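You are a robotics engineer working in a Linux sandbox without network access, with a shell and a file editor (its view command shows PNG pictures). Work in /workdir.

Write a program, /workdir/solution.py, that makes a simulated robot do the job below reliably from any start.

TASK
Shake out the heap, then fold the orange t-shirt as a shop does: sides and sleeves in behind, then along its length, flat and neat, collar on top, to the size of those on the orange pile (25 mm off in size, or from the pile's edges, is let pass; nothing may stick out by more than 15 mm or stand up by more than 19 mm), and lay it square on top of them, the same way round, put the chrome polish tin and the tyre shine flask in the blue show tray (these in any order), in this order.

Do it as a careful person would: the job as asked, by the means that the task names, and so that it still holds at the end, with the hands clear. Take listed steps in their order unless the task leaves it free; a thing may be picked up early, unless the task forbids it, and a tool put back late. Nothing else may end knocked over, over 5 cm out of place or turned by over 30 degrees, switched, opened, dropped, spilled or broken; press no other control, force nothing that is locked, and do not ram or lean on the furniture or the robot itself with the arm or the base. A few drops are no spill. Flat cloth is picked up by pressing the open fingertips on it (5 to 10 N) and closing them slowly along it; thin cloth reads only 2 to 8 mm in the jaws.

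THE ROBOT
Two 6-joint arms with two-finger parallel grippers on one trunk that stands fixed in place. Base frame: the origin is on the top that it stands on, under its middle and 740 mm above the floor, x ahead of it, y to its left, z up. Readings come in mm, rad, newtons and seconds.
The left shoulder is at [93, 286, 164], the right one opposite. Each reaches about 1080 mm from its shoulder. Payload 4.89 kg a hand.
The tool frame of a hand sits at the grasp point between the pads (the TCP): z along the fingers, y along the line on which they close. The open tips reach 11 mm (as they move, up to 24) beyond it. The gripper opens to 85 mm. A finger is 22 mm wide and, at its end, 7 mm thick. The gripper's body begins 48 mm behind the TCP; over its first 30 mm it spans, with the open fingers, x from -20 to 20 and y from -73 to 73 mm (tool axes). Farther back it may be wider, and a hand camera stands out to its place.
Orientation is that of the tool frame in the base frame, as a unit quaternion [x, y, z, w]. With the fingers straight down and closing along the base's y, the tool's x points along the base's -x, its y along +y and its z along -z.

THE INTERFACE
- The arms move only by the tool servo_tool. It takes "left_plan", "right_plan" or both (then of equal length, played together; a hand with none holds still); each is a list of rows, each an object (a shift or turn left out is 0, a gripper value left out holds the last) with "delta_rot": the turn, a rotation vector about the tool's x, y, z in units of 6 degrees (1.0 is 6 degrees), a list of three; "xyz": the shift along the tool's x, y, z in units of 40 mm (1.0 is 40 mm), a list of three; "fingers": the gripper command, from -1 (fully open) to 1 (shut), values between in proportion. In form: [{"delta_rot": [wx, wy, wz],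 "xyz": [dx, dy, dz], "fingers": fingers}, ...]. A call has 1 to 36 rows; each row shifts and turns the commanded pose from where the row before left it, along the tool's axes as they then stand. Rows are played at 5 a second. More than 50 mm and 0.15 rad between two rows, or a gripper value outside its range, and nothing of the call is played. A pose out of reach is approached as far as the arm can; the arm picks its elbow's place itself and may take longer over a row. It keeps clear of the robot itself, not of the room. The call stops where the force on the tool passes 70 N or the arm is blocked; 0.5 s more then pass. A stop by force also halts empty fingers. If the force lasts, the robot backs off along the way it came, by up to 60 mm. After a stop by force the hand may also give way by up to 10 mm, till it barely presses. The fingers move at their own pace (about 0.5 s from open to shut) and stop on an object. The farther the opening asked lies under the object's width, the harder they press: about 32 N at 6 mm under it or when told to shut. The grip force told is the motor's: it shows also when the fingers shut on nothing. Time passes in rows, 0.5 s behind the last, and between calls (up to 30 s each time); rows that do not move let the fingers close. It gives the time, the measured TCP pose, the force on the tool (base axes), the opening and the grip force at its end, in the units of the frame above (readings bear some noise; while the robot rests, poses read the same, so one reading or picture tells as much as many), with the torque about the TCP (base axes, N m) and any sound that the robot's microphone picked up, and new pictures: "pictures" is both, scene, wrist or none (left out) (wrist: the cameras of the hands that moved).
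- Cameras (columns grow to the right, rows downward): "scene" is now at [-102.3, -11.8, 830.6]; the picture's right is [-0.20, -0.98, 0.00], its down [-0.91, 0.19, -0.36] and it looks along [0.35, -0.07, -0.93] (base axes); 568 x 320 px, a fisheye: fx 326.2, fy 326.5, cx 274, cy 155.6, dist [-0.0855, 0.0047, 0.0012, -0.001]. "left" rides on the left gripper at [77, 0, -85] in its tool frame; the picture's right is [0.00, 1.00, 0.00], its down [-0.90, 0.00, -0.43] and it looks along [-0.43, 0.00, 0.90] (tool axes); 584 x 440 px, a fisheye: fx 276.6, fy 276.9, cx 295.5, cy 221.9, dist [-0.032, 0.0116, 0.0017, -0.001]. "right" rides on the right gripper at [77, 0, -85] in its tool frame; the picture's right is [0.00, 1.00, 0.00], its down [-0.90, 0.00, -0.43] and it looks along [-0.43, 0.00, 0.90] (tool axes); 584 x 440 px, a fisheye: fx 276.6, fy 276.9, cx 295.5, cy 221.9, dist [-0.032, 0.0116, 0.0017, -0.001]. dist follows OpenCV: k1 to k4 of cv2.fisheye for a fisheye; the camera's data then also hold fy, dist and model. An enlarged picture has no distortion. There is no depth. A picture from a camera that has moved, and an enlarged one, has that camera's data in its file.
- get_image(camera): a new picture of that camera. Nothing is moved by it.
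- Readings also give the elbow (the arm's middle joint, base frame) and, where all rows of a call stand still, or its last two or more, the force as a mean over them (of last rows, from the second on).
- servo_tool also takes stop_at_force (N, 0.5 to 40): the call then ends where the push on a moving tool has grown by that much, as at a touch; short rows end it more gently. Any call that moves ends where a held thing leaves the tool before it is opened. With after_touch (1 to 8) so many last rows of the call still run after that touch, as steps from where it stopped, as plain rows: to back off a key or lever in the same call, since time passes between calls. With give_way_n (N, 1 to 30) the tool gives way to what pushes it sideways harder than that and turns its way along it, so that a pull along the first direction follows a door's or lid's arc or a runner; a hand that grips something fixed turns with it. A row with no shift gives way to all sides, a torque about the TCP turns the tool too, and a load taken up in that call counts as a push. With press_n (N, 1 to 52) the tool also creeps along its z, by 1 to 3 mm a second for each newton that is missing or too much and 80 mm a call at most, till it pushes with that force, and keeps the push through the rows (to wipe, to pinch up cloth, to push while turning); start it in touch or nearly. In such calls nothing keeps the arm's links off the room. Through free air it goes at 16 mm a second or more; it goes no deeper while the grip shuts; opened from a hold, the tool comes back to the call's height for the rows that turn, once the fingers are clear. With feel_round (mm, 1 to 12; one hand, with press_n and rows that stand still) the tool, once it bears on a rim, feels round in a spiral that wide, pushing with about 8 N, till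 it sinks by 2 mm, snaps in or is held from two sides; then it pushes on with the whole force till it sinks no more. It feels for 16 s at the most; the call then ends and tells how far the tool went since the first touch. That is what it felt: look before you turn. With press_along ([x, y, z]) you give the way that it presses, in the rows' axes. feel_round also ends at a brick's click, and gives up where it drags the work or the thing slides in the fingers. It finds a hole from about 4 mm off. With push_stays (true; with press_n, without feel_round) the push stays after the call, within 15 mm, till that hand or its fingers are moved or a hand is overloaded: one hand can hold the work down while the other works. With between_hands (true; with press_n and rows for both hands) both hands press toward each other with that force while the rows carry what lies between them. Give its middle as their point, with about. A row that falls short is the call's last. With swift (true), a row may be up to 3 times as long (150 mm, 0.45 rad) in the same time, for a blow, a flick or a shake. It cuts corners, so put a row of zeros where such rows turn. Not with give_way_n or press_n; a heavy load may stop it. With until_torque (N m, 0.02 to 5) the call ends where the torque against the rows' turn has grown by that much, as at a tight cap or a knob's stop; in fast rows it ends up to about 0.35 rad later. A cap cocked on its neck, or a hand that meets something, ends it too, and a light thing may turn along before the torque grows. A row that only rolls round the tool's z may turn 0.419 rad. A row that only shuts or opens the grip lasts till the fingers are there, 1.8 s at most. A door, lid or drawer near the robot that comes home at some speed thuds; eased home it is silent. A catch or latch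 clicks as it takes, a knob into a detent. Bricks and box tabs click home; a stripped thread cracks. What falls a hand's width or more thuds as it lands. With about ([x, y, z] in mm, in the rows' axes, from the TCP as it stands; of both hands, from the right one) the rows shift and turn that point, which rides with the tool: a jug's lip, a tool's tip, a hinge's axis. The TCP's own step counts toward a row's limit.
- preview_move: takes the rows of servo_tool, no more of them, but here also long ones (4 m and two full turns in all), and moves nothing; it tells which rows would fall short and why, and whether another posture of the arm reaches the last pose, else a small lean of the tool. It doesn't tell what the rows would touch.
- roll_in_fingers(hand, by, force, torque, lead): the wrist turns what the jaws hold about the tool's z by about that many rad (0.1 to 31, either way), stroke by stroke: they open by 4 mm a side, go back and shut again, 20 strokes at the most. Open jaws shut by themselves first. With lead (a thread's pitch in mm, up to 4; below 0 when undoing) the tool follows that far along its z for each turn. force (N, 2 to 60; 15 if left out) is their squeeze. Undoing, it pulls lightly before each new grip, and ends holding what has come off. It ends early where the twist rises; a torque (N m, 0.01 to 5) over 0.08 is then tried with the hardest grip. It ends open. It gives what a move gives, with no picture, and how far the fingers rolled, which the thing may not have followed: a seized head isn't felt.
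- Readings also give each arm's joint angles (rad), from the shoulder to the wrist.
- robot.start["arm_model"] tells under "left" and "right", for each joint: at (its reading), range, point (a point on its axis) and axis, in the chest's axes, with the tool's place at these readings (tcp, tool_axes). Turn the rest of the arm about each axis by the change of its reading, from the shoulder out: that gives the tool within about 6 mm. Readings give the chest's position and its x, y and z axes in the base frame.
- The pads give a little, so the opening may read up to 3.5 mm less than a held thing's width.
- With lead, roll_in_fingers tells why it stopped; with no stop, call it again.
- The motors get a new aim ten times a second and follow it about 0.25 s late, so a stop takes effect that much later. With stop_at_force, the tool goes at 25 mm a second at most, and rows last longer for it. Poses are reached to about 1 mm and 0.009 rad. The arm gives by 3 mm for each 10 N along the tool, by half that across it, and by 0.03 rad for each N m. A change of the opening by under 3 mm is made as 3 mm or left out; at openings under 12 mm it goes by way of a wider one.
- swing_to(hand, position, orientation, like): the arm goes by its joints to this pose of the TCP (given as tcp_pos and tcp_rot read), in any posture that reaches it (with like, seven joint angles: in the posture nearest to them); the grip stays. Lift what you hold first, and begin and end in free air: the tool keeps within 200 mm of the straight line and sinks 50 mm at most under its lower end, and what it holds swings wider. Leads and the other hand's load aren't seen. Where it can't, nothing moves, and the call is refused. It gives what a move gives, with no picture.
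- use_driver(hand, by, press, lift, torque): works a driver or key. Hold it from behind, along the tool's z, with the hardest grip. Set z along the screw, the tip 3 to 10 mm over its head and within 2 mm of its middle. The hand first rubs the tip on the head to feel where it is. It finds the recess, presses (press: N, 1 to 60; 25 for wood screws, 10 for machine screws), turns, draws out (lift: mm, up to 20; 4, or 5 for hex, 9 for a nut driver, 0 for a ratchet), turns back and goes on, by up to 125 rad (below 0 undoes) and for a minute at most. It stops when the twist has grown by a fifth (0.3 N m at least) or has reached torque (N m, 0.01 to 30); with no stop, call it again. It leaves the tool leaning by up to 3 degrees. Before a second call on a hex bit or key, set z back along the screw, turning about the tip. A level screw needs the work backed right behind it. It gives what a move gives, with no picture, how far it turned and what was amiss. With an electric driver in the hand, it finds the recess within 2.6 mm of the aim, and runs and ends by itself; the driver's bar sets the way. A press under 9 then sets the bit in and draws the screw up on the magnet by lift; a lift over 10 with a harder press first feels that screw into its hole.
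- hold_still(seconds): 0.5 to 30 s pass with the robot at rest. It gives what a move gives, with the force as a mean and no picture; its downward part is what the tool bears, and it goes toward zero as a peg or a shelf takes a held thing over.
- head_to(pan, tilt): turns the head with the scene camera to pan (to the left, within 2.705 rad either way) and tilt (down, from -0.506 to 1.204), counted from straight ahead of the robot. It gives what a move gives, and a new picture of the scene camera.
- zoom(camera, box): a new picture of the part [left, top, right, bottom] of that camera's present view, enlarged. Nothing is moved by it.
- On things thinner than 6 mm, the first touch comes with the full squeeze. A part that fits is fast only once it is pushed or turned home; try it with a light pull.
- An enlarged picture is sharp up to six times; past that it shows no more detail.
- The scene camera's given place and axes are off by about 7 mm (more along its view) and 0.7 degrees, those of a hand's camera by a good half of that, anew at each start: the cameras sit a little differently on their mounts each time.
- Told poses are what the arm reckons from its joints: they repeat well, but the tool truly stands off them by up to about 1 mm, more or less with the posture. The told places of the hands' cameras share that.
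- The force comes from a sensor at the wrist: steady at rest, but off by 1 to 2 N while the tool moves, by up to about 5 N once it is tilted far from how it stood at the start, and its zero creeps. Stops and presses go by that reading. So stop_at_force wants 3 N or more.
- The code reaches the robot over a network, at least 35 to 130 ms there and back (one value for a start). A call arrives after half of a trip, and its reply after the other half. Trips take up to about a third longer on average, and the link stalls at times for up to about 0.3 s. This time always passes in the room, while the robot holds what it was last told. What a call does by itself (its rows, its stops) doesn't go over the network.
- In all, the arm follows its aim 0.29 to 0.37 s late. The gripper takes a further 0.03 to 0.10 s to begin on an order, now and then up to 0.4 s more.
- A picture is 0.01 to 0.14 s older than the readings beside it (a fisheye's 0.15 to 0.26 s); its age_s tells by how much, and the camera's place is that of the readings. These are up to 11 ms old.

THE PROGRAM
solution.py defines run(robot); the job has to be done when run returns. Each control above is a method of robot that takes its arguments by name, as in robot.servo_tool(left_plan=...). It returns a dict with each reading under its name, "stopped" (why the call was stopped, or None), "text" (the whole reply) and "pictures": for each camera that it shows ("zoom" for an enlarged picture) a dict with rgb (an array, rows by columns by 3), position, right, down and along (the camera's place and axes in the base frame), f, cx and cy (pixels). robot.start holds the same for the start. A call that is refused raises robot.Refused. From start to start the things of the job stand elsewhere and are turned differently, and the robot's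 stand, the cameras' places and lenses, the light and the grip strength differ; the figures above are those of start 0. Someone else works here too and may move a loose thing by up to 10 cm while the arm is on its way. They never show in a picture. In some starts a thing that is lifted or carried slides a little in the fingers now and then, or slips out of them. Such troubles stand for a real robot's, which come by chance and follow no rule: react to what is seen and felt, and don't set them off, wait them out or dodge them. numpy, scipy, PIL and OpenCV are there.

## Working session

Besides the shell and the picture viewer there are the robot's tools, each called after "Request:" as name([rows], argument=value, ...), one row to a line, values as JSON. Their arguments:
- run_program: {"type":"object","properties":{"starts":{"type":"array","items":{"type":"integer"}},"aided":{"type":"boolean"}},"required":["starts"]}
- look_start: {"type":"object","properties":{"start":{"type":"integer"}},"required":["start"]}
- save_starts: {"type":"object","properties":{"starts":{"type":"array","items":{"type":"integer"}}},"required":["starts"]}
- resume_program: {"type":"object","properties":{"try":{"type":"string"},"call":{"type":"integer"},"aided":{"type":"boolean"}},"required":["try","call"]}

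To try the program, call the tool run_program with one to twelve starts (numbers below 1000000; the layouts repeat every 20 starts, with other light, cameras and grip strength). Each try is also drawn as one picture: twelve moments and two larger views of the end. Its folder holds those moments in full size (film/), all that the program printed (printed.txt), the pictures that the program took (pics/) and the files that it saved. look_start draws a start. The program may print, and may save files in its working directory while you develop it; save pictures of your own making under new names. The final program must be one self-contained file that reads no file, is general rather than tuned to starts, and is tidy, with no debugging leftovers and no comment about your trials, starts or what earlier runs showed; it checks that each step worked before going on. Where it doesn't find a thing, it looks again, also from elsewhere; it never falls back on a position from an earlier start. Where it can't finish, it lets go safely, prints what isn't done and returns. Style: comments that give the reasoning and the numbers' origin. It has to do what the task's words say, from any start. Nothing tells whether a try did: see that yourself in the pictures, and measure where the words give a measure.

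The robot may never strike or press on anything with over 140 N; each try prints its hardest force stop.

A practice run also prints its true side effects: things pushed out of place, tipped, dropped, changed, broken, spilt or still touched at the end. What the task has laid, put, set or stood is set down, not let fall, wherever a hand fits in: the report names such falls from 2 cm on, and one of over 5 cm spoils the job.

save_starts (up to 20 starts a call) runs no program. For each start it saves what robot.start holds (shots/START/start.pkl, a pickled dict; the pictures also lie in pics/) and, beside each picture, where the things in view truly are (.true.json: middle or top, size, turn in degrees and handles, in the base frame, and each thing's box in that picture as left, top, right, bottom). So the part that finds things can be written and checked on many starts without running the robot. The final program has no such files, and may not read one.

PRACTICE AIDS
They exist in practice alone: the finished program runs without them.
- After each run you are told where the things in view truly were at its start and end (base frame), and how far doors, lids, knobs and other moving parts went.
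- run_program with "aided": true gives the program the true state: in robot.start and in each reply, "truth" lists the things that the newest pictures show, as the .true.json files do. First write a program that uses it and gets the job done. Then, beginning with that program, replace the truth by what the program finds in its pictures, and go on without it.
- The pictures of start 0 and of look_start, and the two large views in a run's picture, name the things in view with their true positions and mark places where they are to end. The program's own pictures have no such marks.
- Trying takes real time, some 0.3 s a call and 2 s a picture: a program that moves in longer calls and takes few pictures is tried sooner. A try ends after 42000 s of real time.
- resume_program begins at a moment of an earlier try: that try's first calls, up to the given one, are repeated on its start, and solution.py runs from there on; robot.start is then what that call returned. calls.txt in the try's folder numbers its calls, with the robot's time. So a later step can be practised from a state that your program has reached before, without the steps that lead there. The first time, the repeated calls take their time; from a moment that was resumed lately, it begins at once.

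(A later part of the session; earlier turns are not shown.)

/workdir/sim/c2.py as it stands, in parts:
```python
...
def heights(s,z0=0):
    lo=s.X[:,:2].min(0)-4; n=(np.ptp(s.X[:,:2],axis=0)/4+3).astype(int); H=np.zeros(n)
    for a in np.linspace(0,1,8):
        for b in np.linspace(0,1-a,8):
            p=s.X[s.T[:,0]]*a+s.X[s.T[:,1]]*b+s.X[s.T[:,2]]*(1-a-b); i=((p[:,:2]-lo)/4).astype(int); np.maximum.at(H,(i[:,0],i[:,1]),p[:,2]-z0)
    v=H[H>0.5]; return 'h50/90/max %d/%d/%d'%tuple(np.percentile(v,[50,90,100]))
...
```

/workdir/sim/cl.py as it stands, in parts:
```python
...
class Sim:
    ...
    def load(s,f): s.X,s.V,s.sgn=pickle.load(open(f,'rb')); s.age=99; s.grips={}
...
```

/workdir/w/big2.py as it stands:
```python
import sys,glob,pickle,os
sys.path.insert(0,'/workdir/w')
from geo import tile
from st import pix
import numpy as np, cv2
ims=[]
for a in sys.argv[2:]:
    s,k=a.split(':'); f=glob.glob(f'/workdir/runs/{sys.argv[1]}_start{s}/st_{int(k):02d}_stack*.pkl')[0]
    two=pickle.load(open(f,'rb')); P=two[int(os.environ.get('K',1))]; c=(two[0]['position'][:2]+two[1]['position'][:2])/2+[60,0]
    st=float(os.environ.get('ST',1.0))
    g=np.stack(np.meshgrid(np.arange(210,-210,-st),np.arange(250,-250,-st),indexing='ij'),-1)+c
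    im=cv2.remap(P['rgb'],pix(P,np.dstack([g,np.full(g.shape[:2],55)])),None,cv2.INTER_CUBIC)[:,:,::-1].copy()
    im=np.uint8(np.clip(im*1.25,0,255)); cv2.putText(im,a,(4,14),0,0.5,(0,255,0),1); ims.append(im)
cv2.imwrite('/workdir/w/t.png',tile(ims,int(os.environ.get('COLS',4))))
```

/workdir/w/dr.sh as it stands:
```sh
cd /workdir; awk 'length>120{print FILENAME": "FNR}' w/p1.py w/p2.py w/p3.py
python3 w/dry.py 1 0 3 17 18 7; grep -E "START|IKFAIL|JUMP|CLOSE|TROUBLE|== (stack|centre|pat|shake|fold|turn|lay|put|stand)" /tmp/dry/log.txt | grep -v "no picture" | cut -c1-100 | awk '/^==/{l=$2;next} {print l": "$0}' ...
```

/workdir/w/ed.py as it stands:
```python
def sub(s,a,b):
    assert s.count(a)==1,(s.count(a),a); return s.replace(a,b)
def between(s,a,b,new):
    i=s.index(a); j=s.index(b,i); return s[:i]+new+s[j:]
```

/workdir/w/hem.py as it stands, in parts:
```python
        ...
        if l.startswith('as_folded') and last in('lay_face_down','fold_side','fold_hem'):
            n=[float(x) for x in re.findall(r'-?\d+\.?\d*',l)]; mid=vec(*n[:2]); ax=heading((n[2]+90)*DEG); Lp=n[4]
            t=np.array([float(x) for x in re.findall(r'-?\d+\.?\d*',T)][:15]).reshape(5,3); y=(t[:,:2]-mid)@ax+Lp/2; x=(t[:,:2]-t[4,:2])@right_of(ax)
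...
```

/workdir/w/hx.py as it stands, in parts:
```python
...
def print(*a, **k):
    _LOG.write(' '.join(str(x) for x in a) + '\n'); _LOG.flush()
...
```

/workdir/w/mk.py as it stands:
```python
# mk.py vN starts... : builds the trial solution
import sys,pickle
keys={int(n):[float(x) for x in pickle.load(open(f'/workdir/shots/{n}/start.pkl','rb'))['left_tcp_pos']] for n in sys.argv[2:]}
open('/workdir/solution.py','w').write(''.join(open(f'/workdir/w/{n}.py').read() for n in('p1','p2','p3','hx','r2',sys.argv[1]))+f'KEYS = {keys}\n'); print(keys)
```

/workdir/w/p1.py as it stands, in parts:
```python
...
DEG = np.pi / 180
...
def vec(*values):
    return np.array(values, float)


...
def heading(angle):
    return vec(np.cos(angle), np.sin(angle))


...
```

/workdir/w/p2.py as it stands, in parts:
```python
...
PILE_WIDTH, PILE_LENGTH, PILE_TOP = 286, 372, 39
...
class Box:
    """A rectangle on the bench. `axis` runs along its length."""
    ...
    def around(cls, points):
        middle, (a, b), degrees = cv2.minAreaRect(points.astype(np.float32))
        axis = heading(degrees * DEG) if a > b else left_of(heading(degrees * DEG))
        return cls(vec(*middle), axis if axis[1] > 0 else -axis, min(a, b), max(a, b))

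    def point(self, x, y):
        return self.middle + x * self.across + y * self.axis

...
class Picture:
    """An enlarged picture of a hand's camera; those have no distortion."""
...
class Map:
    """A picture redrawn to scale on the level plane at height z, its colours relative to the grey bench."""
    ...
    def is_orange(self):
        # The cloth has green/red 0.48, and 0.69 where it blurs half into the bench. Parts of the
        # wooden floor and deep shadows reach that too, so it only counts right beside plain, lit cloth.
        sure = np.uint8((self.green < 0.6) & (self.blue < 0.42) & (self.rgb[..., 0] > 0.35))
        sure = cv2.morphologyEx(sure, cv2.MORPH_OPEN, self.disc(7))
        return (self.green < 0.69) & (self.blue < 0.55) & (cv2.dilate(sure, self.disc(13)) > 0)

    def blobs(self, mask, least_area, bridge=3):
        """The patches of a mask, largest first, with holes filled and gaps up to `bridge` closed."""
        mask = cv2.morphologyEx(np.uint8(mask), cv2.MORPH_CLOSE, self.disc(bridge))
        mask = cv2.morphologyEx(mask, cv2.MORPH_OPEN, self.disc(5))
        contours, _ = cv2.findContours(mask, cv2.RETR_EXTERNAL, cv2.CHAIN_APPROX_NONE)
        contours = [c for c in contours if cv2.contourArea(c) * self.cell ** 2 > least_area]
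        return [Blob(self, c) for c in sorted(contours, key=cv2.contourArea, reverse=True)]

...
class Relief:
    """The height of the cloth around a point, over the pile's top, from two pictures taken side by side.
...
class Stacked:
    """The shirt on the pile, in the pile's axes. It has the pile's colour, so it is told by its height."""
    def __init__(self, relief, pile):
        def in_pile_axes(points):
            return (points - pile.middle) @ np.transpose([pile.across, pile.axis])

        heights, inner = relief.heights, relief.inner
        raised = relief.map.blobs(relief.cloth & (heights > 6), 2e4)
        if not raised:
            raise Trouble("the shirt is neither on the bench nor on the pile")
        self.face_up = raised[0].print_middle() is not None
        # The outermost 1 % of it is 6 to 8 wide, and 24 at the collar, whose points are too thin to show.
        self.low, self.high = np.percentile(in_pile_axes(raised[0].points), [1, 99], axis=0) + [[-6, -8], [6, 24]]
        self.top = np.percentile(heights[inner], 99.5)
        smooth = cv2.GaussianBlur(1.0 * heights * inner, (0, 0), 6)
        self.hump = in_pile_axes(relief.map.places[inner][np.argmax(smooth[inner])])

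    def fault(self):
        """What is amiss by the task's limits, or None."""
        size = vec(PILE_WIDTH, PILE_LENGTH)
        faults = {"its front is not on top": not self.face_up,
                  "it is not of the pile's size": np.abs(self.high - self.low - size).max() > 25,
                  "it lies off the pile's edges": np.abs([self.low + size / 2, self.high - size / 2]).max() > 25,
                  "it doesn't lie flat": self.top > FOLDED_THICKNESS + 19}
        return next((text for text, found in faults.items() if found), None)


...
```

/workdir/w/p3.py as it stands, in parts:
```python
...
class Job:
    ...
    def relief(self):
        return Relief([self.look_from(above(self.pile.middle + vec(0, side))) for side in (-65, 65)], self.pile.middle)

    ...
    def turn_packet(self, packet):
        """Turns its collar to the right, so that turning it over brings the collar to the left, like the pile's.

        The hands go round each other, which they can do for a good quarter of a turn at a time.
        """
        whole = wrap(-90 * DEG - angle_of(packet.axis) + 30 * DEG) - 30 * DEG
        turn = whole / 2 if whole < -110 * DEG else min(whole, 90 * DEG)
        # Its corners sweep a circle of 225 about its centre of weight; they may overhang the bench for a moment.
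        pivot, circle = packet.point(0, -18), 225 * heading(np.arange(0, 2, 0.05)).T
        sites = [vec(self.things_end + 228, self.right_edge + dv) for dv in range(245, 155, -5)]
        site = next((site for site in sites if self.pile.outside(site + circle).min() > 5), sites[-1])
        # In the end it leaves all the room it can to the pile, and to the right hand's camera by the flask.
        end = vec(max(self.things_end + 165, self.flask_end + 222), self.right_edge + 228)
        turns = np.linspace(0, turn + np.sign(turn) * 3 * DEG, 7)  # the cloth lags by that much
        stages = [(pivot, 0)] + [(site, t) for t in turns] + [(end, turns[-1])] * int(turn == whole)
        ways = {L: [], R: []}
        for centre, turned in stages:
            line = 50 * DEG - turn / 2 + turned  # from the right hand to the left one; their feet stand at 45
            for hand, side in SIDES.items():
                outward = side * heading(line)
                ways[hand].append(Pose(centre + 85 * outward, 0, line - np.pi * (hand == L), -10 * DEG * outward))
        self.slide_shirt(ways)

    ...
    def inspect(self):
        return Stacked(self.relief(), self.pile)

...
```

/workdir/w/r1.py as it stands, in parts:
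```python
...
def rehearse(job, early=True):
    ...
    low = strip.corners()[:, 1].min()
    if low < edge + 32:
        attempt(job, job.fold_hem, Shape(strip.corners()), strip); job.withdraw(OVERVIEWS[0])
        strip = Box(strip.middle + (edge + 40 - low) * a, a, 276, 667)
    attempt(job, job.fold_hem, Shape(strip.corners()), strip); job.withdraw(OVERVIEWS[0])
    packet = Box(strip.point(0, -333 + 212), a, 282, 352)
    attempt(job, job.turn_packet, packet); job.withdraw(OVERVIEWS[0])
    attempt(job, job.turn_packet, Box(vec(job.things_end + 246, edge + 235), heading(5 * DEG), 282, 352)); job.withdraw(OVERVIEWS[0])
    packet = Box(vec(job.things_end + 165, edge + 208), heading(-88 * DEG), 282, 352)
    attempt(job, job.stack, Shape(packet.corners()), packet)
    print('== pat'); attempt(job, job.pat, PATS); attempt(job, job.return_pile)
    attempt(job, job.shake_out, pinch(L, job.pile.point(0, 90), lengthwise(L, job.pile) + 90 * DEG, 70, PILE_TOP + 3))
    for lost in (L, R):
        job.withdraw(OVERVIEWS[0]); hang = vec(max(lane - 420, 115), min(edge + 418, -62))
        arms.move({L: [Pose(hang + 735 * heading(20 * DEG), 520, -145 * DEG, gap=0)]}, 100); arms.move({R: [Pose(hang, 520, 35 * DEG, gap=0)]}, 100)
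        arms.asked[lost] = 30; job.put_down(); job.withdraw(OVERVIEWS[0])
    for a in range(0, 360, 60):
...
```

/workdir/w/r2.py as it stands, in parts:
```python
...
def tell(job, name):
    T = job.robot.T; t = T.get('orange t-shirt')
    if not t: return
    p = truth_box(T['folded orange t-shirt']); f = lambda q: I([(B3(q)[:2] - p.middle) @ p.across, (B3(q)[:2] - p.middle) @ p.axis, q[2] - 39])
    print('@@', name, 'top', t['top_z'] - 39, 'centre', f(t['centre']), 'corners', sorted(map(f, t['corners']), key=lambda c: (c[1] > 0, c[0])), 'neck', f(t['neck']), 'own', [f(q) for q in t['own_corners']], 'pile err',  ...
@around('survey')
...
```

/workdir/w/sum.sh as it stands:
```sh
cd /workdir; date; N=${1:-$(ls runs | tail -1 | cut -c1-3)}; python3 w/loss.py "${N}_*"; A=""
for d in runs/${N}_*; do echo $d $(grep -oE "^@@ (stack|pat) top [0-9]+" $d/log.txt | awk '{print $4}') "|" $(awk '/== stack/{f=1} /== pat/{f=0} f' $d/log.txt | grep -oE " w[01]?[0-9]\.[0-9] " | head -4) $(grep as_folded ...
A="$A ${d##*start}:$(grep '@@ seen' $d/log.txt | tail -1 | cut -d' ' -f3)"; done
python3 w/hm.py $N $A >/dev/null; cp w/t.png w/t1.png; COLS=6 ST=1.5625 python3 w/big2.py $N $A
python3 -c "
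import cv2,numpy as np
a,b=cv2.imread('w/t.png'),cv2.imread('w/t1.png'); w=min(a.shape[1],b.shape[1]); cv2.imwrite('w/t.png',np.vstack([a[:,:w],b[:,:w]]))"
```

```bash
cd /workdir && python3 - <<'E'
exec(open('w/ed.py').read())
s=open('w/p3.py').read()
s=sub(s,"packet.point(0, -18), 225","packet.point(0, -8), 225")
s=sub(s,"self.right_edge + 228)","self.right_edge + 205)")
open('w/p3.py','w').write(s)
r=open('w/r1.py').read().replace('edge + 208','edge + 197'); open('w/r1.py','w').write(r)
E
bash w/dr.sh; cat w/hm.py; cat > w/v26.py <<'E'
MINUTES = 75
VARIANTS = {44: dict(SPLITS={'stack': [5]}), 56: dict(SPLITS={'stack': [6]})}
@around('neaten')
def _(f, self):
    self.inspect(); f(self)
E
python3 w/mk.py v26 44 49 57 56 60 63
```

```text
: START 1
stand_up: START 0
fold_hem:    CLOSE 74 upper w2 row 23 of 33
stand_up: START 3
lay_face_down:    JUMP left 3 [ 0.3  0.1 -0.2 -0.1  0.   0.7]
lay_face_down:    JUMP left 4 [ 0.3  0.1 -0.2 -0.1  0.   0.7]
stack:    CLOSE 75 upper w2 row 2 of 2
stack:    CLOSE 74 upper w2 row 1 of 7
shake_out:    JUMP left 2 [ 0.3  0.1 -0.1 -0.   0.   0.7]
stand_up: START 17
stand_up: START 18
stand_up: START 7
# hm.py run start:snap ... -> height maps in the pile's frame
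import sys,glob,pickle,re,time
exec(open('/workdir/w/p1.py').read()+open('/workdir/w/p2.py').read())
sys.path.insert(0,'/workdir/w')
from geo import tile
def pic(d):
    P=Picture.__new__(Picture); vars(P).update(d); return P
def relief(pictures, c, sig=3):
    levels = np.arange(PILE_TOP - 28, PILE_TOP + 70, 1.5); matches = []
    for z in levels:
        charts = [Map(p, z, c - 240, c + 240, 1.5) for p in pictures]
        a, b = (shade - cv2.GaussianBlur(shade, (0, 0), 4) for shade in (np.log(c.rgb.sum(-1)) for c in charts))
        ab, aa, bb = (cv2.GaussianBlur(x, (0, 0), 3) for x in (a * b, a * a, b * b))
        matches.append(cv2.GaussianBlur(ab / np.sqrt(aa * bb + 1e-12), (0, 0), sig))
    return levels[np.argmax(matches, 0)] - PILE_TOP, np.max(matches, 0)
import os; OFF=int(os.environ.get("OFF",0)); ims=[]
for a in sys.argv[2:]:
    s,k=a.split(':'); f=glob.glob(f'/workdir/runs/{sys.argv[1]}_start{s}/st_{int(k):02d}_stack*.pkl')[0]
    two=[pic(x) for x in pickle.load(open(f,'rb'))]; c=(two[0].position[:2]+two[1].position[:2])/2+[60,0]
    H,m=relief(two,c,4); cs=[Map(P,PILE_TOP+16,c-240,c+240,1.5) for P in two]; org=cs[0].blobs(cs[0].is_orange()&cs[1].is_orange(),5e4)[0]
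    inner=cv2.erode(np.uint8(org.mask),cs[0].disc(35))>0
    print(a,np.percentile(H[inner],[10,50,75,90,95,99,99.8]))
    col=cv2.applyColorMap(np.uint8(np.clip((H+OFF)/45,0,1)*255),cv2.COLORMAP_TURBO); col[~org.mask]//=6; col=np.ascontiguousarray(col.transpose(1,0,2)[::-1,::-1]); cv2.putText(col,a,(2,12),0,0.4,(255,255,255),1); ims.append(col)
cv2.imwrite('/workdir/w/t.png',tile(ims,6))
{44: [649.5, 408.4, 286.7], 49: [506.4, 315.3, 335.2], 57: [512.0, 229.1, 328.7], 56: [506.7, 239.6, 360.5], 60: [567.4, 439.0, 283.2], 63: [555.9, 445.6, 314.2]}
```

```bash
cd /workdir && cat > w/ol.py <<'E'
# ol.py pattern: outline extremes of the last relief of each run, in the pile's axes
import sys,glob,pickle,re
exec(open('/workdir/w/p1.py').read()+open('/workdir/w/p2.py').read())
np.set_printoptions(precision=0,suppress=True)
def pic(d):
    P=Picture.__new__(Picture); vars(P).update(d); return P
for d in sorted(glob.glob('/workdir/runs/'+sys.argv[1])):
    pile=None; last=None
    for l in open(d+'/log.txt'):
        if l.startswith('  -> find_pile'):
            n=[float(x) for x in re.findall(r'-?\d+\.?\d*',l)]; pile=Box(vec(*n[:2]),heading((n[2]+90)*DEG),286,372)
        if l.startswith('@@ seen'): last=(int(l.split()[2]),pile)
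        if l.startswith('@@ pat'): t=l
    if not last: continue
    k,pile=last; two=[pic(x) for x in pickle.load(open(f'{d}/st_{k:02d}_stack.pkl','rb'))]
    r=Relief(two,pile.middle); s=Stacked(r,pile); ax=np.transpose([pile.across,pile.axis])
    q=(r.map.places[r.cloth]-pile.middle)@ax
    m=Map(two[1],PILE_TOP,pile.middle-280,pile.middle+280); o=(m.blobs(m.is_orange(),5e4)[0].outline-pile.middle)@ax
    print(d[-11:],s.low,s.high,'outline',q.min(0),q.max(0),'single',o.max(0),re.search(r'neck \[.*?\]',t)[0],t[t.index('pile err'):-1],s.fault())
E
python3 w/ol.py '025_*'; python3 w/ol.py '023_*'
```

```text
025_start44 [-145. -184.] [151. 188.] outline [-145. -183.] [153. 187.] single [159. 194.] neck [-8, 185, 2] pile err [-2, 4] -0.0 None
025_start46 [-149. -186.] [148. 186.] outline [-152. -187.] [148. 184.] single [154. 195.] neck [6, 192, -4] pile err [-3, 5] -0.1 None
025_start50 [-152. -183.] [141. 188.] outline [-154. -183.] [144. 185.] single [150. 194.] neck [-8, 193, -12] pile err [-3, 5] -0.3 None
025_start56 [-143. -184.] [151. 180.] outline [-148. -186.] [155. 193.] single [161. 203.] neck [-1, 195, -14] pile err [-5, 2] 0.2 None
025_start60 [-147. -177.] [146. 187.] outline [-148. -178.] [148. 188.] single [155. 199.] neck [2, 193, -7] pile err [-1, 2] 0.1 None
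025_start63 [-150. -177.] [146. 186.] outline [-152. -180.] [147. 185.] single [153. 197.] neck [26, 195, -21] pile err [-4, 6] -0.1 None
023_start44 [-147. -178.] [145. 176.] outline [-149. -177.] [145. 177.] single [150. 185.] neck [-1, 155, 2] pile err [1, 0] 0.0 None
023_start46 [-143. -187.] [155. 164.] outline [-144. -185.] [158. 169.] single [165. 179.] neck [7, 132, 2] pile err [-1, -3] -0.7 None
023_start50 [-142. -187.] [156. 173.] outline [-142. -188.] [157. 179.] single [163. 186.] neck [10, 141, 2] pile err [-1, -3] -0.2 None
023_start56 [-142. -161.] [150. 196.] outline [-142. -164.] [155. 207.] single [161. 216.] neck [-1, 177, 7] pile err [-1, -6] 0.5 None
023_start60 [-148. -186.] [145. 170.] outline [-151. -186.] [144. 172.] single [150. 184.] neck [-6, 138, 2] pile err [2, -6] 0.3 None
023_start63 [-159. -165.] [137. 206.] outline [-165. -164.] [136. 194.] single [142. 199.] neck [4, 147, 4] pile err [1, -6] -0.1 None
```

```bash
cd /workdir && sed -i "s/    print(d\[-11:\],s.low/    pm=r.map.blobs(r.cloth,2e4)[0].print_middle(); pm=(pm-pile.middle)@ax if pm is not None else None\n    print(d[-11:],'print',pm,s.low/" w/ol.py && python3 w/ol.py '025_*' | cut -c1-75,125-; python3 w/ol.py '023_*' | cut -c1-75,125-; python3 w/ol.py '019_*' | cut -c1-75,125-
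```

```text
025_start44 print [-20. -27.] [-145. -184.] [151. 188.] outline [-145. -1832] pile err [-2, 4] -0.0 None
025_start46 print [ -8. -26.] [-149. -186.] [148. 186.] outline [-152. -1874] pile err [-3, 5] -0.1 None
025_start50 print [-16. -26.] [-152. -183.] [141. 188.] outline [-154. -183-12] pile err [-3, 5] -0.3 None
025_start56 print [ -8. -11.] [-143. -184.] [151. 180.] outline [-148. -186-14] pile err [-5, 2] 0.2 None
025_start60 print [-15. -22.] [-147. -177.] [146. 187.] outline [-148. -1787] pile err [-1, 2] 0.1 None
025_start63 print [ -0. -14.] [-150. -177.] [146. 186.] outline [-152. -180-21] pile err [-4, 6] -0.1 None
023_start44 print [ -8. -59.] [-147. -178.] [145. 176.] outline [-149. -1772] pile err [1, 0] 0.0 None
023_start46 print [ -2. -69.] [-143. -187.] [155. 164.] outline [-144. -185] pile err [-1, -3] -0.7 None
023_start50 print [-15. -53.] [-142. -187.] [156. 173.] outline [-142. -1882] pile err [-1, -3] -0.2 None
023_start56 print [  3. -31.] [-142. -161.] [150. 196.] outline [-142. -1647] pile err [-1, -6] 0.5 None
023_start60 print [-18. -64.] [-148. -186.] [145. 170.] outline [-151. -1862] pile err [2, -6] 0.3 None
023_start63 print [-18. -19.] [-159. -165.] [137. 206.] outline [-165. -164] pile err [1, -6] -0.1 NoneTraceback (most recent call last):
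  File "/workdir/w/ol.py", line 20, in <module>
    print(d[-11:],'print',pm,s.low,s.high,'outline',q.min(0),q.max(0),'single',o.max(0),re.search(r'neck \[.*?\]',t)[0],t[t.index('pile err'):-1],s.fault())
                                                                                                                  ^
NameError: name 't' is not defined
```

```bash
cd /workdir && python3 - <<'E'
exec(open('w/ed.py').read())
s=open('w/p2.py').read()
s=sub(s,'''        self.top = np.percentile(heights[inner], 99.5)
''','''        self.all_cloth = in_pile_axes(relief.map.places[relief.cloth])  # with what hangs down, and the pile
        self.top = np.percentile(heights[inner], 99.5)
''')
s=sub(s,'''        faults = {"its front''','''        allowed = np.clip(self.all_cloth, np.minimum(self.low, -size / 2), np.maximum(self.high, size / 2))
        faults = {"its front''')
s=sub(s,'''                  "it doesn't lie flat"''','''                  "a part of it sticks out": np.abs(self.all_cloth - allowed).max() > 15,
                  "it doesn't lie flat"''')
open('w/p2.py','w').write(s)
E
python3 w/ol.py '02[35]_*' | cut -c1-11,130-; python3 w/mk.py v26 44 49 57 56 60 63; awk 'length>120' w/p[123].py
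```

```text
023_start44le err [1, 0] 0.0 None
023_start46e err [-1, -3] -0.7 None
023_start50le err [-1, -3] -0.2 None
023_start56le err [-1, -6] 0.5 None
023_start60le err [2, -6] 0.3 None
023_start63e err [1, -6] -0.1 None
025_start44le err [-2, 4] -0.0 None
025_start46le err [-3, 5] -0.1 None
025_start50pile err [-3, 5] -0.3 None
025_start56pile err [-5, 2] 0.2 None
025_start60le err [-1, 2] 0.1 None
025_start63pile err [-4, 6] -0.1 None
{44: [649.5, 408.4, 286.7], 49: [506.4, 315.3, 335.2], 57: [512.0, 229.1, 328.7], 56: [506.7, 239.6, 360.5], 60: [567.4, 439.0, 283.2], 63: [555.9, 445.6, 314.2]}
```

Request:
run_program(starts=[44,49,57,56,60,63], aided=true)

```text
start 44: the program ran to its end; ended at 392 s after 208 calls; force stops 0; side effects: none; picture: runs/026_start44/film.png
truly, at the start (base frame, mm): orange t-shirt middle [590.0, 262.0, 44.0], its own corners (two of the hem, then the upper outer ends) [[518.0, 323.0, 4.0], [611.0, 268.0, 2.0], [444.0, 230.0, 12.0], [583.0, 353.0, 1.0]], the middle of its top edge [645.0, 162.0, 5.0], 12% lying open; chrome polish tin middle [372.0, -215.0, 28.0], turned 3.0 degrees; meet tray top [223.0, 66.0, 4.0], turned 29.0 degrees; tyre shine flask middle [367.0, -125.0, 62.0], turned 3.0 degrees; polish board middle [369.0, -170.0, 5.0], turned 3.0 degrees; folded orange t-shirt middle [679.0, 692.0, 29.0], turned 43.0 degrees; folded orange t-shirt middle [687.0, 692.0, 10.0], turned 40.0 degrees; white washing tub middle [959.0, 442.0, 40.0], turned 45.0 degrees
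truly, at the end (base frame, mm): orange t-shirt middle [699.0, 672.0, 50.0], its own corners (two of the hem, then the upper outer ends) [[516.0, 694.0, 47.0], [684.0, 815.0, 44.0], [643.0, 751.0, 43.0], [652.0, 729.0, 53.0]], the middle of its top edge [560.0, 807.0, 41.0], 31% lying open; chrome polish tin middle [241.0, 33.0, 22.0], turned 3.0 degrees; meet tray top [223.0, 66.0, 4.0], turned 29.0 degrees; tyre shine flask middle [204.0, 100.0, 56.0], turned 29.0 degrees; polish board middle [369.0, -170.0, 5.0], turned 3.0 degrees
shake_out lay_diagonal lay_face_down fold_side fold_hem turn_packet turn_packet stack pat pat pat =None

start 49: the program ran to its end; ended at 367 s after 210 calls; force stops 0; side effects: meet tray was pushed out of place; picture: runs/026_start49/film.png
truly, at the start (base frame, mm): orange t-shirt middle [570.0, 218.0, 44.0], its own corners (two of the hem, then the upper outer ends) [[642.0, 158.0, 4.0], [549.0, 213.0, 2.0], [715.0, 250.0, 12.0], [576.0, 128.0, 1.0]], the middle of its top edge [515.0, 318.0, 5.0], 12% lying open; chrome polish tin middle [365.0, -172.0, 28.0], turned -23.0 degrees; meet tray top [238.0, 81.0, 4.0], turned 42.0 degrees; tyre shine flask middle [400.0, -89.0, 62.0], turned -23.0 degrees; polish board middle [383.0, -130.0, 5.0], turned -23.0 degrees; blue show tray middle [238.0, 81.0, 15.0], turned 42.0 degrees
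truly, at the end (base frame, mm): orange t-shirt middle [712.0, 637.0, 50.0], its own corners (two of the hem, then the upper outer ends) [[566.0, 669.0, 43.0], [671.0, 773.0, 42.0], [664.0, 701.0, 49.0], [661.0, 689.0, 54.0]], the middle of its top edge [601.0, 787.0, 41.0], 31% lying open; chrome polish tin middle [365.0, -172.0, 28.0], turned -23.0 degrees; meet tray top [148.0, 183.0, 4.0], turned 39.0 degrees; tyre shine flask middle [217.0, 108.0, 52.0], turned 42.0 degrees; polish board middle [383.0, -130.0, 5.0], turned -23.0 degrees
shake_out lay_diagonal lay_face_down fold_side fold_hem turn_packet turn_packet stack pat pat pat =None

start 57: the program ran to its end; ended at 373 s after 215 calls; force stops 0; side effects: none; picture: runs/026_start57/film.png
truly, at the start (base frame, mm): orange t-shirt middle [519.0, 191.0, 44.0], its own corners (two of the hem, then the upper outer ends) [[447.0, 252.0, 4.0], [540.0, 197.0, 2.0], [374.0, 159.0, 12.0], [513.0, 282.0, 1.0]], the middle of its top edge [574.0, 92.0, 5.0], 12% lying open; chrome polish tin middle [410.0, -127.0, 28.0], turned 136.0 degrees; meet tray top [188.0, -66.0, 4.0], turned 77.0 degrees; tyre shine flask middle [348.0, -193.0, 62.0], turned 136.0 degrees; polish board middle [379.0, -160.0, 5.0], turned 136.0 degrees
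truly, at the end (base frame, mm): orange t-shirt middle [615.0, 547.0, 51.0], its own corners (two of the hem, then the upper outer ends) [[441.0, 584.0, 43.0], [576.0, 668.0, 42.0], [544.0, 628.0, 43.0], [568.0, 600.0, 56.0]], the middle of its top edge [497.0, 690.0, 41.0], 30% lying open; chrome polish tin middle [226.0, -75.0, 22.0], turned 137.0 degrees; meet tray top [188.0, -66.0, 4.0], turned 77.0 degrees; tyre shine flask middle [150.0, -57.0, 56.0], turned 77.0 degrees; polish board middle [379.0, -160.0, 5.0], turned 136.0 degrees
shake_out lay_diagonal lay_face_down fold_side fold_hem fold_hem turn_packet turn_packet stack pat pat pat =None

start 56: the program ran to its end; ended at 361 s after 209 calls; force stops 0; side effects: none; picture: runs/026_start56/film.png
truly, at the start (base frame, mm): orange t-shirt middle [535.0, 183.0, 44.0], its own corners (two of the hem, then the upper outer ends) [[606.0, 123.0, 4.0], [514.0, 178.0, 2.0], [680.0, 215.0, 12.0], [541.0, 92.0, 1.0]], the middle of its top edge [479.0, 283.0, 5.0], 12% lying open; chrome polish tin middle [286.0, -194.0, 28.0], turned -49.0 degrees; meet tray top [207.0, 24.0, 4.0], turned 82.0 degrees; tyre shine flask middle [354.0, -134.0, 62.0], turned -49.0 degrees; polish board middle [320.0, -164.0, 5.0], turned -49.0 degrees
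truly, at the end (base frame, mm): orange t-shirt middle [635.0, 580.0, 50.0], its own corners (two of the hem, then the upper outer ends) [[497.0, 602.0, 45.0], [574.0, 717.0, 44.0], [594.0, 642.0, 44.0], [590.0, 627.0, 53.0]], the middle of its top edge [499.0, 711.0, 41.0], 31% lying open; chrome polish tin middle [246.0, 22.0, 22.0], turned -50.0 degrees; meet tray top [207.0, 24.0, 4.0], turned 82.0 degrees; tyre shine flask middle [171.0, 31.0, 56.0], turned -97.0 degrees; polish board middle [320.0, -164.0, 5.0], turned -49.0 degrees
shake_out lay_diagonal lay_face_down fold_side fold_hem fold_hem turn_packet turn_packet stack pat pat =None

start 60: the program ran to its end; ended at 192 s after 103 calls; force stops 0; side effects: none; picture: runs/026_start60/film.png
truly, at the start (base frame, mm): orange t-shirt middle [519.0, 262.0, 44.0], its own corners (two of the hem, then the upper outer ends) [[447.0, 323.0, 4.0], [540.0, 268.0, 2.0], [374.0, 230.0, 12.0], [513.0, 353.0, 1.0]], the middle of its top edge [574.0, 162.0, 5.0], 12% lying open; chrome polish tin middle [289.0, -126.0, 28.0], turned -173.0 degrees; meet tray top [196.0, 72.0, 4.0], turned 42.0 degrees; tyre shine flask middle [300.0, -215.0, 62.0], turned -173.0 degrees; folded orange t-shirt middle [586.0, 616.0, 29.0], turned 45.0 degrees; folded orange t-shirt middle [594.0, 616.0, 10.0], turned 42.0 degrees; white washing tub middle [882.0, 441.0, 40.0], turned 44.0 degrees; polish board middle [295.0, -170.0, 5.0], turned -173.0 degrees
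truly, at the end (base frame, mm): orange t-shirt middle [463.0, 137.0, 11.0], its own corners (two of the hem, then the upper outer ends) [[516.0, 20.0, 6.0], [577.0, 45.0, 6.0], [465.0, 49.0, 13.0], [531.0, 164.0, 5.0]], the middle of its top edge [580.0, -2.0, 2.0], 28% lying open; chrome polish tin middle [289.0, -126.0, 28.0], turned -173.0 degrees; meet tray top [196.0, 72.0, 4.0], turned 42.0 degrees; tyre shine flask middle [300.0, -215.0, 62.0], turned -173.0 degrees; polish board middle [295.0, -170.0, 5.0], turned -173.0 degrees
shake_out lay_diagonal lay_face_down fold_side fold_hem fold_hem turn_packet turn_packet TIME

start 63: the program ran to its end; ended at 405 s after 221 calls; force stops 0; side effects: none; picture: runs/026_start63/film.png
truly, at the start (base frame, mm): orange t-shirt middle [519.0, 333.0, 44.0], its own corners (two of the hem, then the upper outer ends) [[447.0, 393.0, 4.0], [540.0, 338.0, 2.0], [374.0, 301.0, 12.0], [513.0, 424.0, 1.0]], the middle of its top edge [574.0, 233.0, 5.0], 12% lying open; chrome polish tin middle [368.0, 18.0, 28.0], turned 176.0 degrees; meet tray top [174.0, 84.0, 4.0], turned 45.0 degrees; tyre shine flask middle [362.0, -72.0, 62.0], turned 176.0 degrees; polish board middle [365.0, -27.0, 5.0], turned 176.0 degrees; folded orange t-shirt middle [616.0, 715.0, 29.0], turned 44.0 degrees; folded orange t-shirt middle [624.0, 715.0, 10.0], turned 41.0 degrees; blue show tray middle [174.0, 84.0, 15.0], turned 45.0 degrees
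truly, at the end (base frame, mm): orange t-shirt middle [634.0, 698.0, 51.0], its own corners (two of the hem, then the upper outer ends) [[503.0, 754.0, 44.0], [602.0, 846.0, 43.0], [601.0, 758.0, 48.0], [564.0, 766.0, 47.0]], the middle of its top edge [518.0, 840.0, 41.0], 30% lying open; chrome polish tin middle [202.0, 57.0, 22.0], turned 178.0 degrees; meet tray top [174.0, 84.0, 4.0], turned 45.0 degrees; tyre shine flask middle [146.0, 111.0, 56.0], turned -135.0 degrees
shake_out lay_diagonal lay_face_down fold_side fold_hem fold_hem turn_packet turn_packet stack pat pat pat =None
```

```bash
cd /workdir && bash w/sum.sh 026 2>&1 | cut -c1-260
```

```text
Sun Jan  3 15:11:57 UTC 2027
026_start44 L 362 fold->neck 339 neck-hem [32. 41.] | after fold -190 neck 178 fold->neck 368 neck-hem [57 76]
026_start49 L 354 fold->neck 336 neck-hem [40. 17.] | after fold -190 neck 166 fold->neck 356 neck-hem [69 62]
026_start56 L 350 fold->neck 333 neck-hem [42. 13.] | after fold -186 neck 173 fold->neck 359 neck-hem [74 59]
026_start57 L 357 fold->neck 336 neck-hem [33. 29.] | after fold -189 neck 172 fold->neck 361 neck-hem [49 71]
026_start63 L 346 fold->neck 328 neck-hem [43.  6.] | after fold -182 neck 172 fold->neck 354 neck-hem [49 60]
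runs/026_start44 39 34 34 34 | w8.4 w8.1 w6.7 w6.7 -182.2deg 286x362) 6 collar off 10
seen 13 True [-149.6 -191.6] [152.4 184.3] size [302.  375.9] top 34.0 med 22.0 hump [29.  40.8] None
centre [3, -16, 11] corners [[-140, -172, 10], [142, -165, 12], [-134, 149, 3], [137, 172, 13]] neck [-14, 176, 2] own [[-122, 120, 8], [84, 103, 6], [12, 81, 4], [4, 59, 14]] pile err [-3, 5] 0.2
runs/026_start49 43 36 35 34 | w8.8 w10.4 w7.2 w8.8 -182.8deg 287x354) 8 collar off -8
seen 12 True [-150.  -189.6] [152.4 177. ] size [302.3 366.7] top 30.0 med 22.0 hump [-99.   43.7] None
centre [-2, -17, 11] corners [[-141, -168, 24], [141, -170, 16], [-147, 141, -4], [146, 161, -3]] neck [14, 167, 2] own [[-90, 103, 4], [56, 111, 4], [5, 63, 10], [-6, 55, 15]] pile err [-4, 4] -0.0
runs/026_start56 40 33 33 | w7.3 w8.1 w6.8 w7.3 -180.8deg 285x350) 7 collar off 1
seen 13 True [-154.1 -187.9] [152.1 178. ] size [306.2 365.9] top 28.0 med 20.0 hump [27.5 24.4] None
centre [-1, -14, 11] corners [[-130, -178, 12], [149, -162, 18], [-136, 152, 1], [137, 172, -4]] neck [5, 174, 2] own [[-79, 103, 6], [58, 124, 5], [18, 59, 5], [2, 52, 14]] pile err [-4, 2] 0.1
runs/026_start57 40 35 35 36 | w8.9 w7.9 w7.7 w7.2 -182.3deg 278x357) 4 collar off 6
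seen 13 True [-140.7 -190.4] [156.1 172.1] size [296.9 362.5] top 32.0 med 22.0 hump [109.3  13.5] None
centre [8, -15, 12] corners [[-126, -171, 9], [142, -161, 15], [-136, 141, 12], [147, 171, 6]] neck [13, 169, 2] own [[-100, 126, 4], [57, 103, 3], [7, 93, 5], [8, 56, 17]] pile err [-3, 5] 0.3
runs/026_start60 | -88.6deg 272x366) 6 collar off 12
runs/026_start63 40 33 32 31 | w7.6 w6.4 w7.1 w5.5 -182.0deg 285x346) 6 collar off -3
seen 13 True [-149.9 -184.4] [153.3 182.8] size [303.2 367.2] top 34.0 med 24.0 hump [74.4 64. ] None
centre [3, -8, 12] corners [[-133, -161, 15], [139, -165, 15], [-147, 153, 7], [153, 157, -7]] neck [23, 173, 2] own [[-49, 125, 5], [86, 119, 4], [22, 58, 8], [3, 90, 8]] pile err [-4, 5] -1.0
Traceback (most recent call last):
  File "/workdir/w/hm.py", line 18, in <module>
    s,k=a.split(':'); f=glob.glob(f'/workdir/runs/{sys.argv[1]}_start{s}/st_{int(k):02d}_stack*.pkl')[0]
                                                                             ~~~^^^
ValueError: invalid literal for int() with base 10: ''
Traceback (most recent call last):
  File "/workdir/w/big2.py", line 8, in <module>
    s,k=a.split(':'); f=glob.glob(f'/workdir/runs/{sys.argv[1]}_start{s}/st_{int(k):02d}_stack*.pkl')[0]
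                                                                             ~~~^^^
ValueError: invalid literal for int() with base 10: ''
```

```bash
cd /workdir && grep -E "shift|truth" runs/026_start49/log.txt; awk '/== put_in_tray/{f=1} f' runs/026_start49/log.txt | grep -v "^      T" | grep -vE "hold_still|zoom|get_image" | cut -c1-220; echo; tail -32 runs/026_start60/log.txt | cut -c1-220
```

```text
shift [-4.5 -5.5 -2. ] edges -498.0 331.5 things_end 292 lane 544 flask_end 265 Box([958.5   3.6] 6.7deg 286x372)
   truth blue show tray Box([ 225.6 -111. ] -3.0deg 130x170) max u 295
   truth polish board Box([ 178.9 -362.7] -68.0deg 100x170) max u 276
   truth tyre shine flask Box([ 219.9 -345.8] -68.0deg 44x30) max u 242
   truth chrome polish tin Box([ 136.5 -379.7] -68.0deg 52x52) max u 170
   truth folded orange t-shirt Box([958.8   4.2] 7.0deg 286x372) max u 1123
shift [-4.5 -5.5 -2. ] edges -498.0 331.5 things_end 292 lane 549 flask_end 265 Box([958.5   3.6] 6.7deg 286x372)
   truth blue show tray Box([234.1  24.7] -6.0deg 130x170) max u 308
   truth polish board Box([ 178.9 -362.7] -68.0deg 100x170) max u 276
   truth tyre shine flask Box([229.8 -77.1] -3.0deg 44x30) max u 253
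   truth chrome polish tin Box([ 136.5 -379.7] -68.0deg 52x52) max u 170
   truth folded orange t-shirt Box([955.3 -34.6] -4.0deg 286x372) max u 1111
   truth white washing tub Box([ 944.7 -369.1] -1.0deg 290x220) max u 1092
== put_in_tray (find_flask, 44, 55, 52, 1) min 107.0
== locate (find_tray, [ 221.8 -108.9], 260) min 107.0
164 servo_tool  6 wall   1.8 t=311.1 | R [273.  -52.9 261.2] y45 l0 w84.8 g0 F[-0.1  0.2  0.7] 
  -> locate Box([ 227.  -113.1] -2.7deg 129x170)
== locate (find_flask, [ 178.4 -360.3], 170) min 107.0
167 servo_tool  4 wall   1.7 t=314.0 | R [ 233.2 -305.2  168.5] y44 l0 w84.8 g0 F[ 0.1 -0.1  0.7] 
170 servo_tool  2 wall   1.0 t=316.5 | R [ 272.7 -296.   169.7] y45 l0 w84.8 g0 F[-0.1 -0.1  0.7] 
  -> locate Box([ 220.5 -349.3] 21.8deg 28x42)
173 servo_tool  4 wall   1.4 t=319.3 | R [ 220.1 -349.4  122.7] y21 l0 w84.8 g0 F[ 0.4 -0.   0.9] 
174 servo_tool  4 wall   2.9 t=322.8 | R [ 221.  -349.5   55.4] y21 l0 w84.8 g0 F[-0.1 -0.2  1.1] 
175 servo_tool  4 wall   2.2 t=324.4 | R [ 220.4 -349.6   55.1] y21 l0 w44.0 g19 F[ 0.1  0.1 -0.8] 
176 servo_tool 12 wall   4.8 t=327.6 | R [229.5 -74.7  99.3] y87 l0 w44.0 g19 F[ 0.3 -0.6 -0.6] 
177 servo_tool  7 wall   3.0 t=329.8 | R [230.1 -74.6  73.2] y87 l0 w44.0 g19 F[ 0.2 -0.4  0.8] stopped in row 5 (right hand): the force on the tool changed by as much as was asked; the commanded pose now lies on the row
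178 servo_tool  3 wall   1.3 t=331.2 | R [230.  -74.6  72.7] y87 l0 w64.4 g0 F[0.4 0.2 0.8] 
== locate (find_tray, [ 227.  -113.1], 260) min 107.4
179 servo_tool  4 wall   1.5 t=332.8 | R [280.8 -59.  259.8] y44 l0 w85.0 g0 F[-0.1  0.   0.4] 
182 servo_tool  3 wall   1.2 t=335.4 | R [289.   66.2 260.1] y44 l0 w85.0 g0 F[-0.  -0.6  0.7] 
      ! right hand out of reach, approached as far as the arm can: row 3 (row 3: the arm would meet the other arm; short by 8.0 mm and 0.0 rad)
185 servo_tool  5 wall   1.5 t=338.4 | R [ 234.  -306.6  328.4] y45 l0 w85.0 g0 F[-0.1 -0.2  0.6] 
188 servo_tool  4 wall   2.1 t=342.2 | R [283.  -59.2 327.8] y44 l0 w85.0 g0 F[ 0.4 -0.4  0.5] 
191 servo_tool  3 wall   1.1 t=344.8 | R [288.2  68.3 263.3] y44 l0 w85.0 g0 F[ 0.1 -0.2  0.2] 
      ! right hand out of reach, approached as far as the arm can: row 3 (row 3: the arm would meet the other arm; short by 7.0 mm and 0.0 rad)
194 servo_tool  5 wall   1.6 t=347.8 | R [ 343.5 -306.   328.4] y44 l0 w85.0 g0 F[ 0.6 -0.4  0.6] 
197 servo_tool  4 wall   1.6 t=350.7 | R [391.  -58.2 328.9] y45 l0 w85.0 g0 F[ 0.1 -0.6  0.5] 
200 servo_tool  5 wall   2.4 t=354.6 | R [ 122.2 -304.8  328.7] y44 l0 w85.0 g0 F[ 0.6 -0.1  0.4] 
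203 servo_tool  4 wall   1.5 t=357.5 | R [171.9 -58.4 330.5] y44 l0 w85.0 g0 F[-0.  -0.7  0.4] 
206 servo_tool  3 wall   1.2 t=360.1 | R [282.9  69.2 264.5] y45 l0 w85.0 g0 F[-0.1  0.2  0.4] 
      ! right hand out of reach, approached as far as the arm can: row 3 (row 3: the arm would meet the other arm; short by 7.0 mm and 0.0 rad)
Stopped, since it is nowhere in view. Not done: putting the flask in the tray, putting the tin in the tray
== put_down () min 108.0
209 servo_tool  2 wall   1.7 t=363.5 | L [975.6   2.3 439.6] y0 l0 w85.0 g0 F[0.1 0.3 0.5] | R [283.1  69.6 264. ] y45 l0 w85.0 g0 F[ 0.1 -0.4  0.4] 
210 servo_tool  7 wall   2.5 t=366.7 | L [ 461.1 -130.1  620.4] y0 l0 w85.0 g0 F[-0.1  0.3  0.5] | R [  59.6 -480.   391.7] y45 l0 w85.0 g0 F[ 0.4 -0.5  0.7] 
shift [-4.5 -5.5 -2. ] edges -498.0 331.5 things_end 292 lane 549 flask_end 265 Box([958.5   3.6] 6.7deg 286x372)
   truth blue show tray Box([234.1  24.7] -6.0deg 130x170) max u 308
   truth polish board Box([ 178.9 -362.7] -68.0deg 100x170) max u 276
   truth tyre shine flask Box([229.8 -77.1] -3.0deg 44x30) max u 253
   truth chrome polish tin Box([ 136.5 -379.7] -68.0deg 52x52) max u 170
   truth folded orange t-shirt Box([955.3 -34.6] -4.0deg 286x372) max u 1111
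   truth white washing tub Box([ 944.7 -369.1] -1.0deg 290x220) max u 1092
@@ END top 34.0 centre [0, -18, 11] corners [[-138, -169, 24], [144, -170, 16], [-146, 139, -4], [148, 163, -2]] neck [15, 168, 2] own [[-89, 101, 4], [58, 111, 3], [6, 61, 10], [-5, 54, 15]] pile err [2, 0] 1.6

      T [[594, -266, 7], [612, -204, 6], [537, -284, 12], [491, -161, 5]] [652, -233, 2] 0.28 41.0
== find_shirt () min 68.3
 86 servo_tool 11 wall   2.8 t=171.5 | L [ 460.7 -130.7  620.9] y0 l0 w84.8 g0 F[-0.1  0.4  0. ] | R [  60.8 -478.8  390.1] y45 l0 w84.8 g0 F[0.4 0.8 0. ] 
 87 hold_still  0 wall   1.8 t=172.6 
 88 zoom        0 wall   1.1 
 89 servo_tool  4 wall   1.3 t=174.2 | L [ 498.4 -228.2  439.3] y0 l0 w84.8 g0 F[-0.5  0.1  0.5] | R [  59.9 -481.1  390.1] y45 l0 w84.8 g0 F[ 0.2  0.5 -0.3] 
 90 hold_still  0 wall   0.8 t=175.3 
 91 zoom        0 wall   0.7 
  -> find_shirt Blob(Box([ 488.5 -232.1] 89.4deg 285x365) area 93732 fill 0.90)
 92 zoom        0 wall   0.9 
print None collar [array([ 666.8, -234.2]), array([ 1. , -0.1])]
as_folded Box([ 490.2 -226.5] -88.6deg 272x366) 6 collar off 12
== turn_packet (Box([ 490.2 -226.5] -88.6deg 272x366)) min 68.4
== slide_shirt (((P, P, P, P, P, P, P, P, P), (P, P, P, P, P, P, P, P, P))) min 68.4
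 93 servo_tool  8 wall  24.7 t=178.0 | L [ 475.5 -143.9   13.1] y-84 l10 w0.0 g31 F[-0.7  0.6  0.7] | R [ 491.5 -309.4   14.3] y95 l10 w0.0 g31 F[-0.2  0.4 -0.2] 
      T [[594, -266, 7], [612, -204, 6], [537, -284, 11], [491, -161, 4]] [652, -233, 2] 0.28 41.0
 94 servo_tool  3 wall  75.5 t=179.3 | L [ 475.3 -144.5    9.3] y-84 l10 w0.0 g31 F[-0.4  1.3  6.4] | R [ 491.8 -308.2    8.6] y95 l10 w0.0 g31 F[-2.8 -0.9  8.5] 
      T [[593, -265, 7], [612, -203, 7], [536, -283, 11], [491, -161, 3]] [652, -233, 2] 0.28 41.0
 95 servo_tool 16 wall 250.2 t=183.2 | L [ 508.7 -245.3   11.1] y-178 l9 w0.0 g31 F[ 0.8 -0.4  1.4] | R [ 340.  -247.3    8.2] y1 l10 w0.0 g31 F[ 3.8  2.3 16.5] 
      T [[380, -350, 6], [441, -375, 6], [364, -293, 12], [492, -260, 4]] [409, -411, 2] 0.28 42.0
 96 servo_tool  2 wall  54.4 t=184.3 | L [ 508.2 -244.3   69.4] y-178 l9 w0.0 g31 F[-0.8 -0.8 -0.4] | R [ 337.  -248.2   61.5] y1 l9 w0.0 g31 F[ 0.4  0.6 -1.1] 
      T [[379, -351, 6], [440, -376, 6], [363, -294, 13], [491, -260, 5]] [409, -412, 2] 0.28 41.0
== find_shirt () min 75.2
 97 servo_tool 11 wall   6.8 t=187.4 | L [ 462.  -128.9  620. ] y0 l0 w85.0 g0 F[-0.3  0.6 -0.3] | R [  58.7 -478.8  389.7] y45 l0 w85.0 g0 F[ 0.3  0.7 -0.2] 
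 98 hold_still  0 wall   0.9 t=188.5 
 99 zoom        0 wall   1.3 
100 servo_tool  4 wall   1.5 t=190.1 | L [ 441.5 -242.   439.7] y0 l0 w85.0 g0 F[ 0.5 -0.2  0.3] | R [  60.1 -480.2  389.9] y44 l0 w85.0 g0 F[-0.1  0.4 -0.4] 
101 hold_still  0 wall   1.0 t=191.2 
102 zoom        0 wall   1.1 
  -> find_shirt Blob(Box([ 418.2 -251.1] -4.6deg 286x362) area 94259 fill 0.91)
103 zoom        0 wall   1.2 
== return_pile () min 75.4
```

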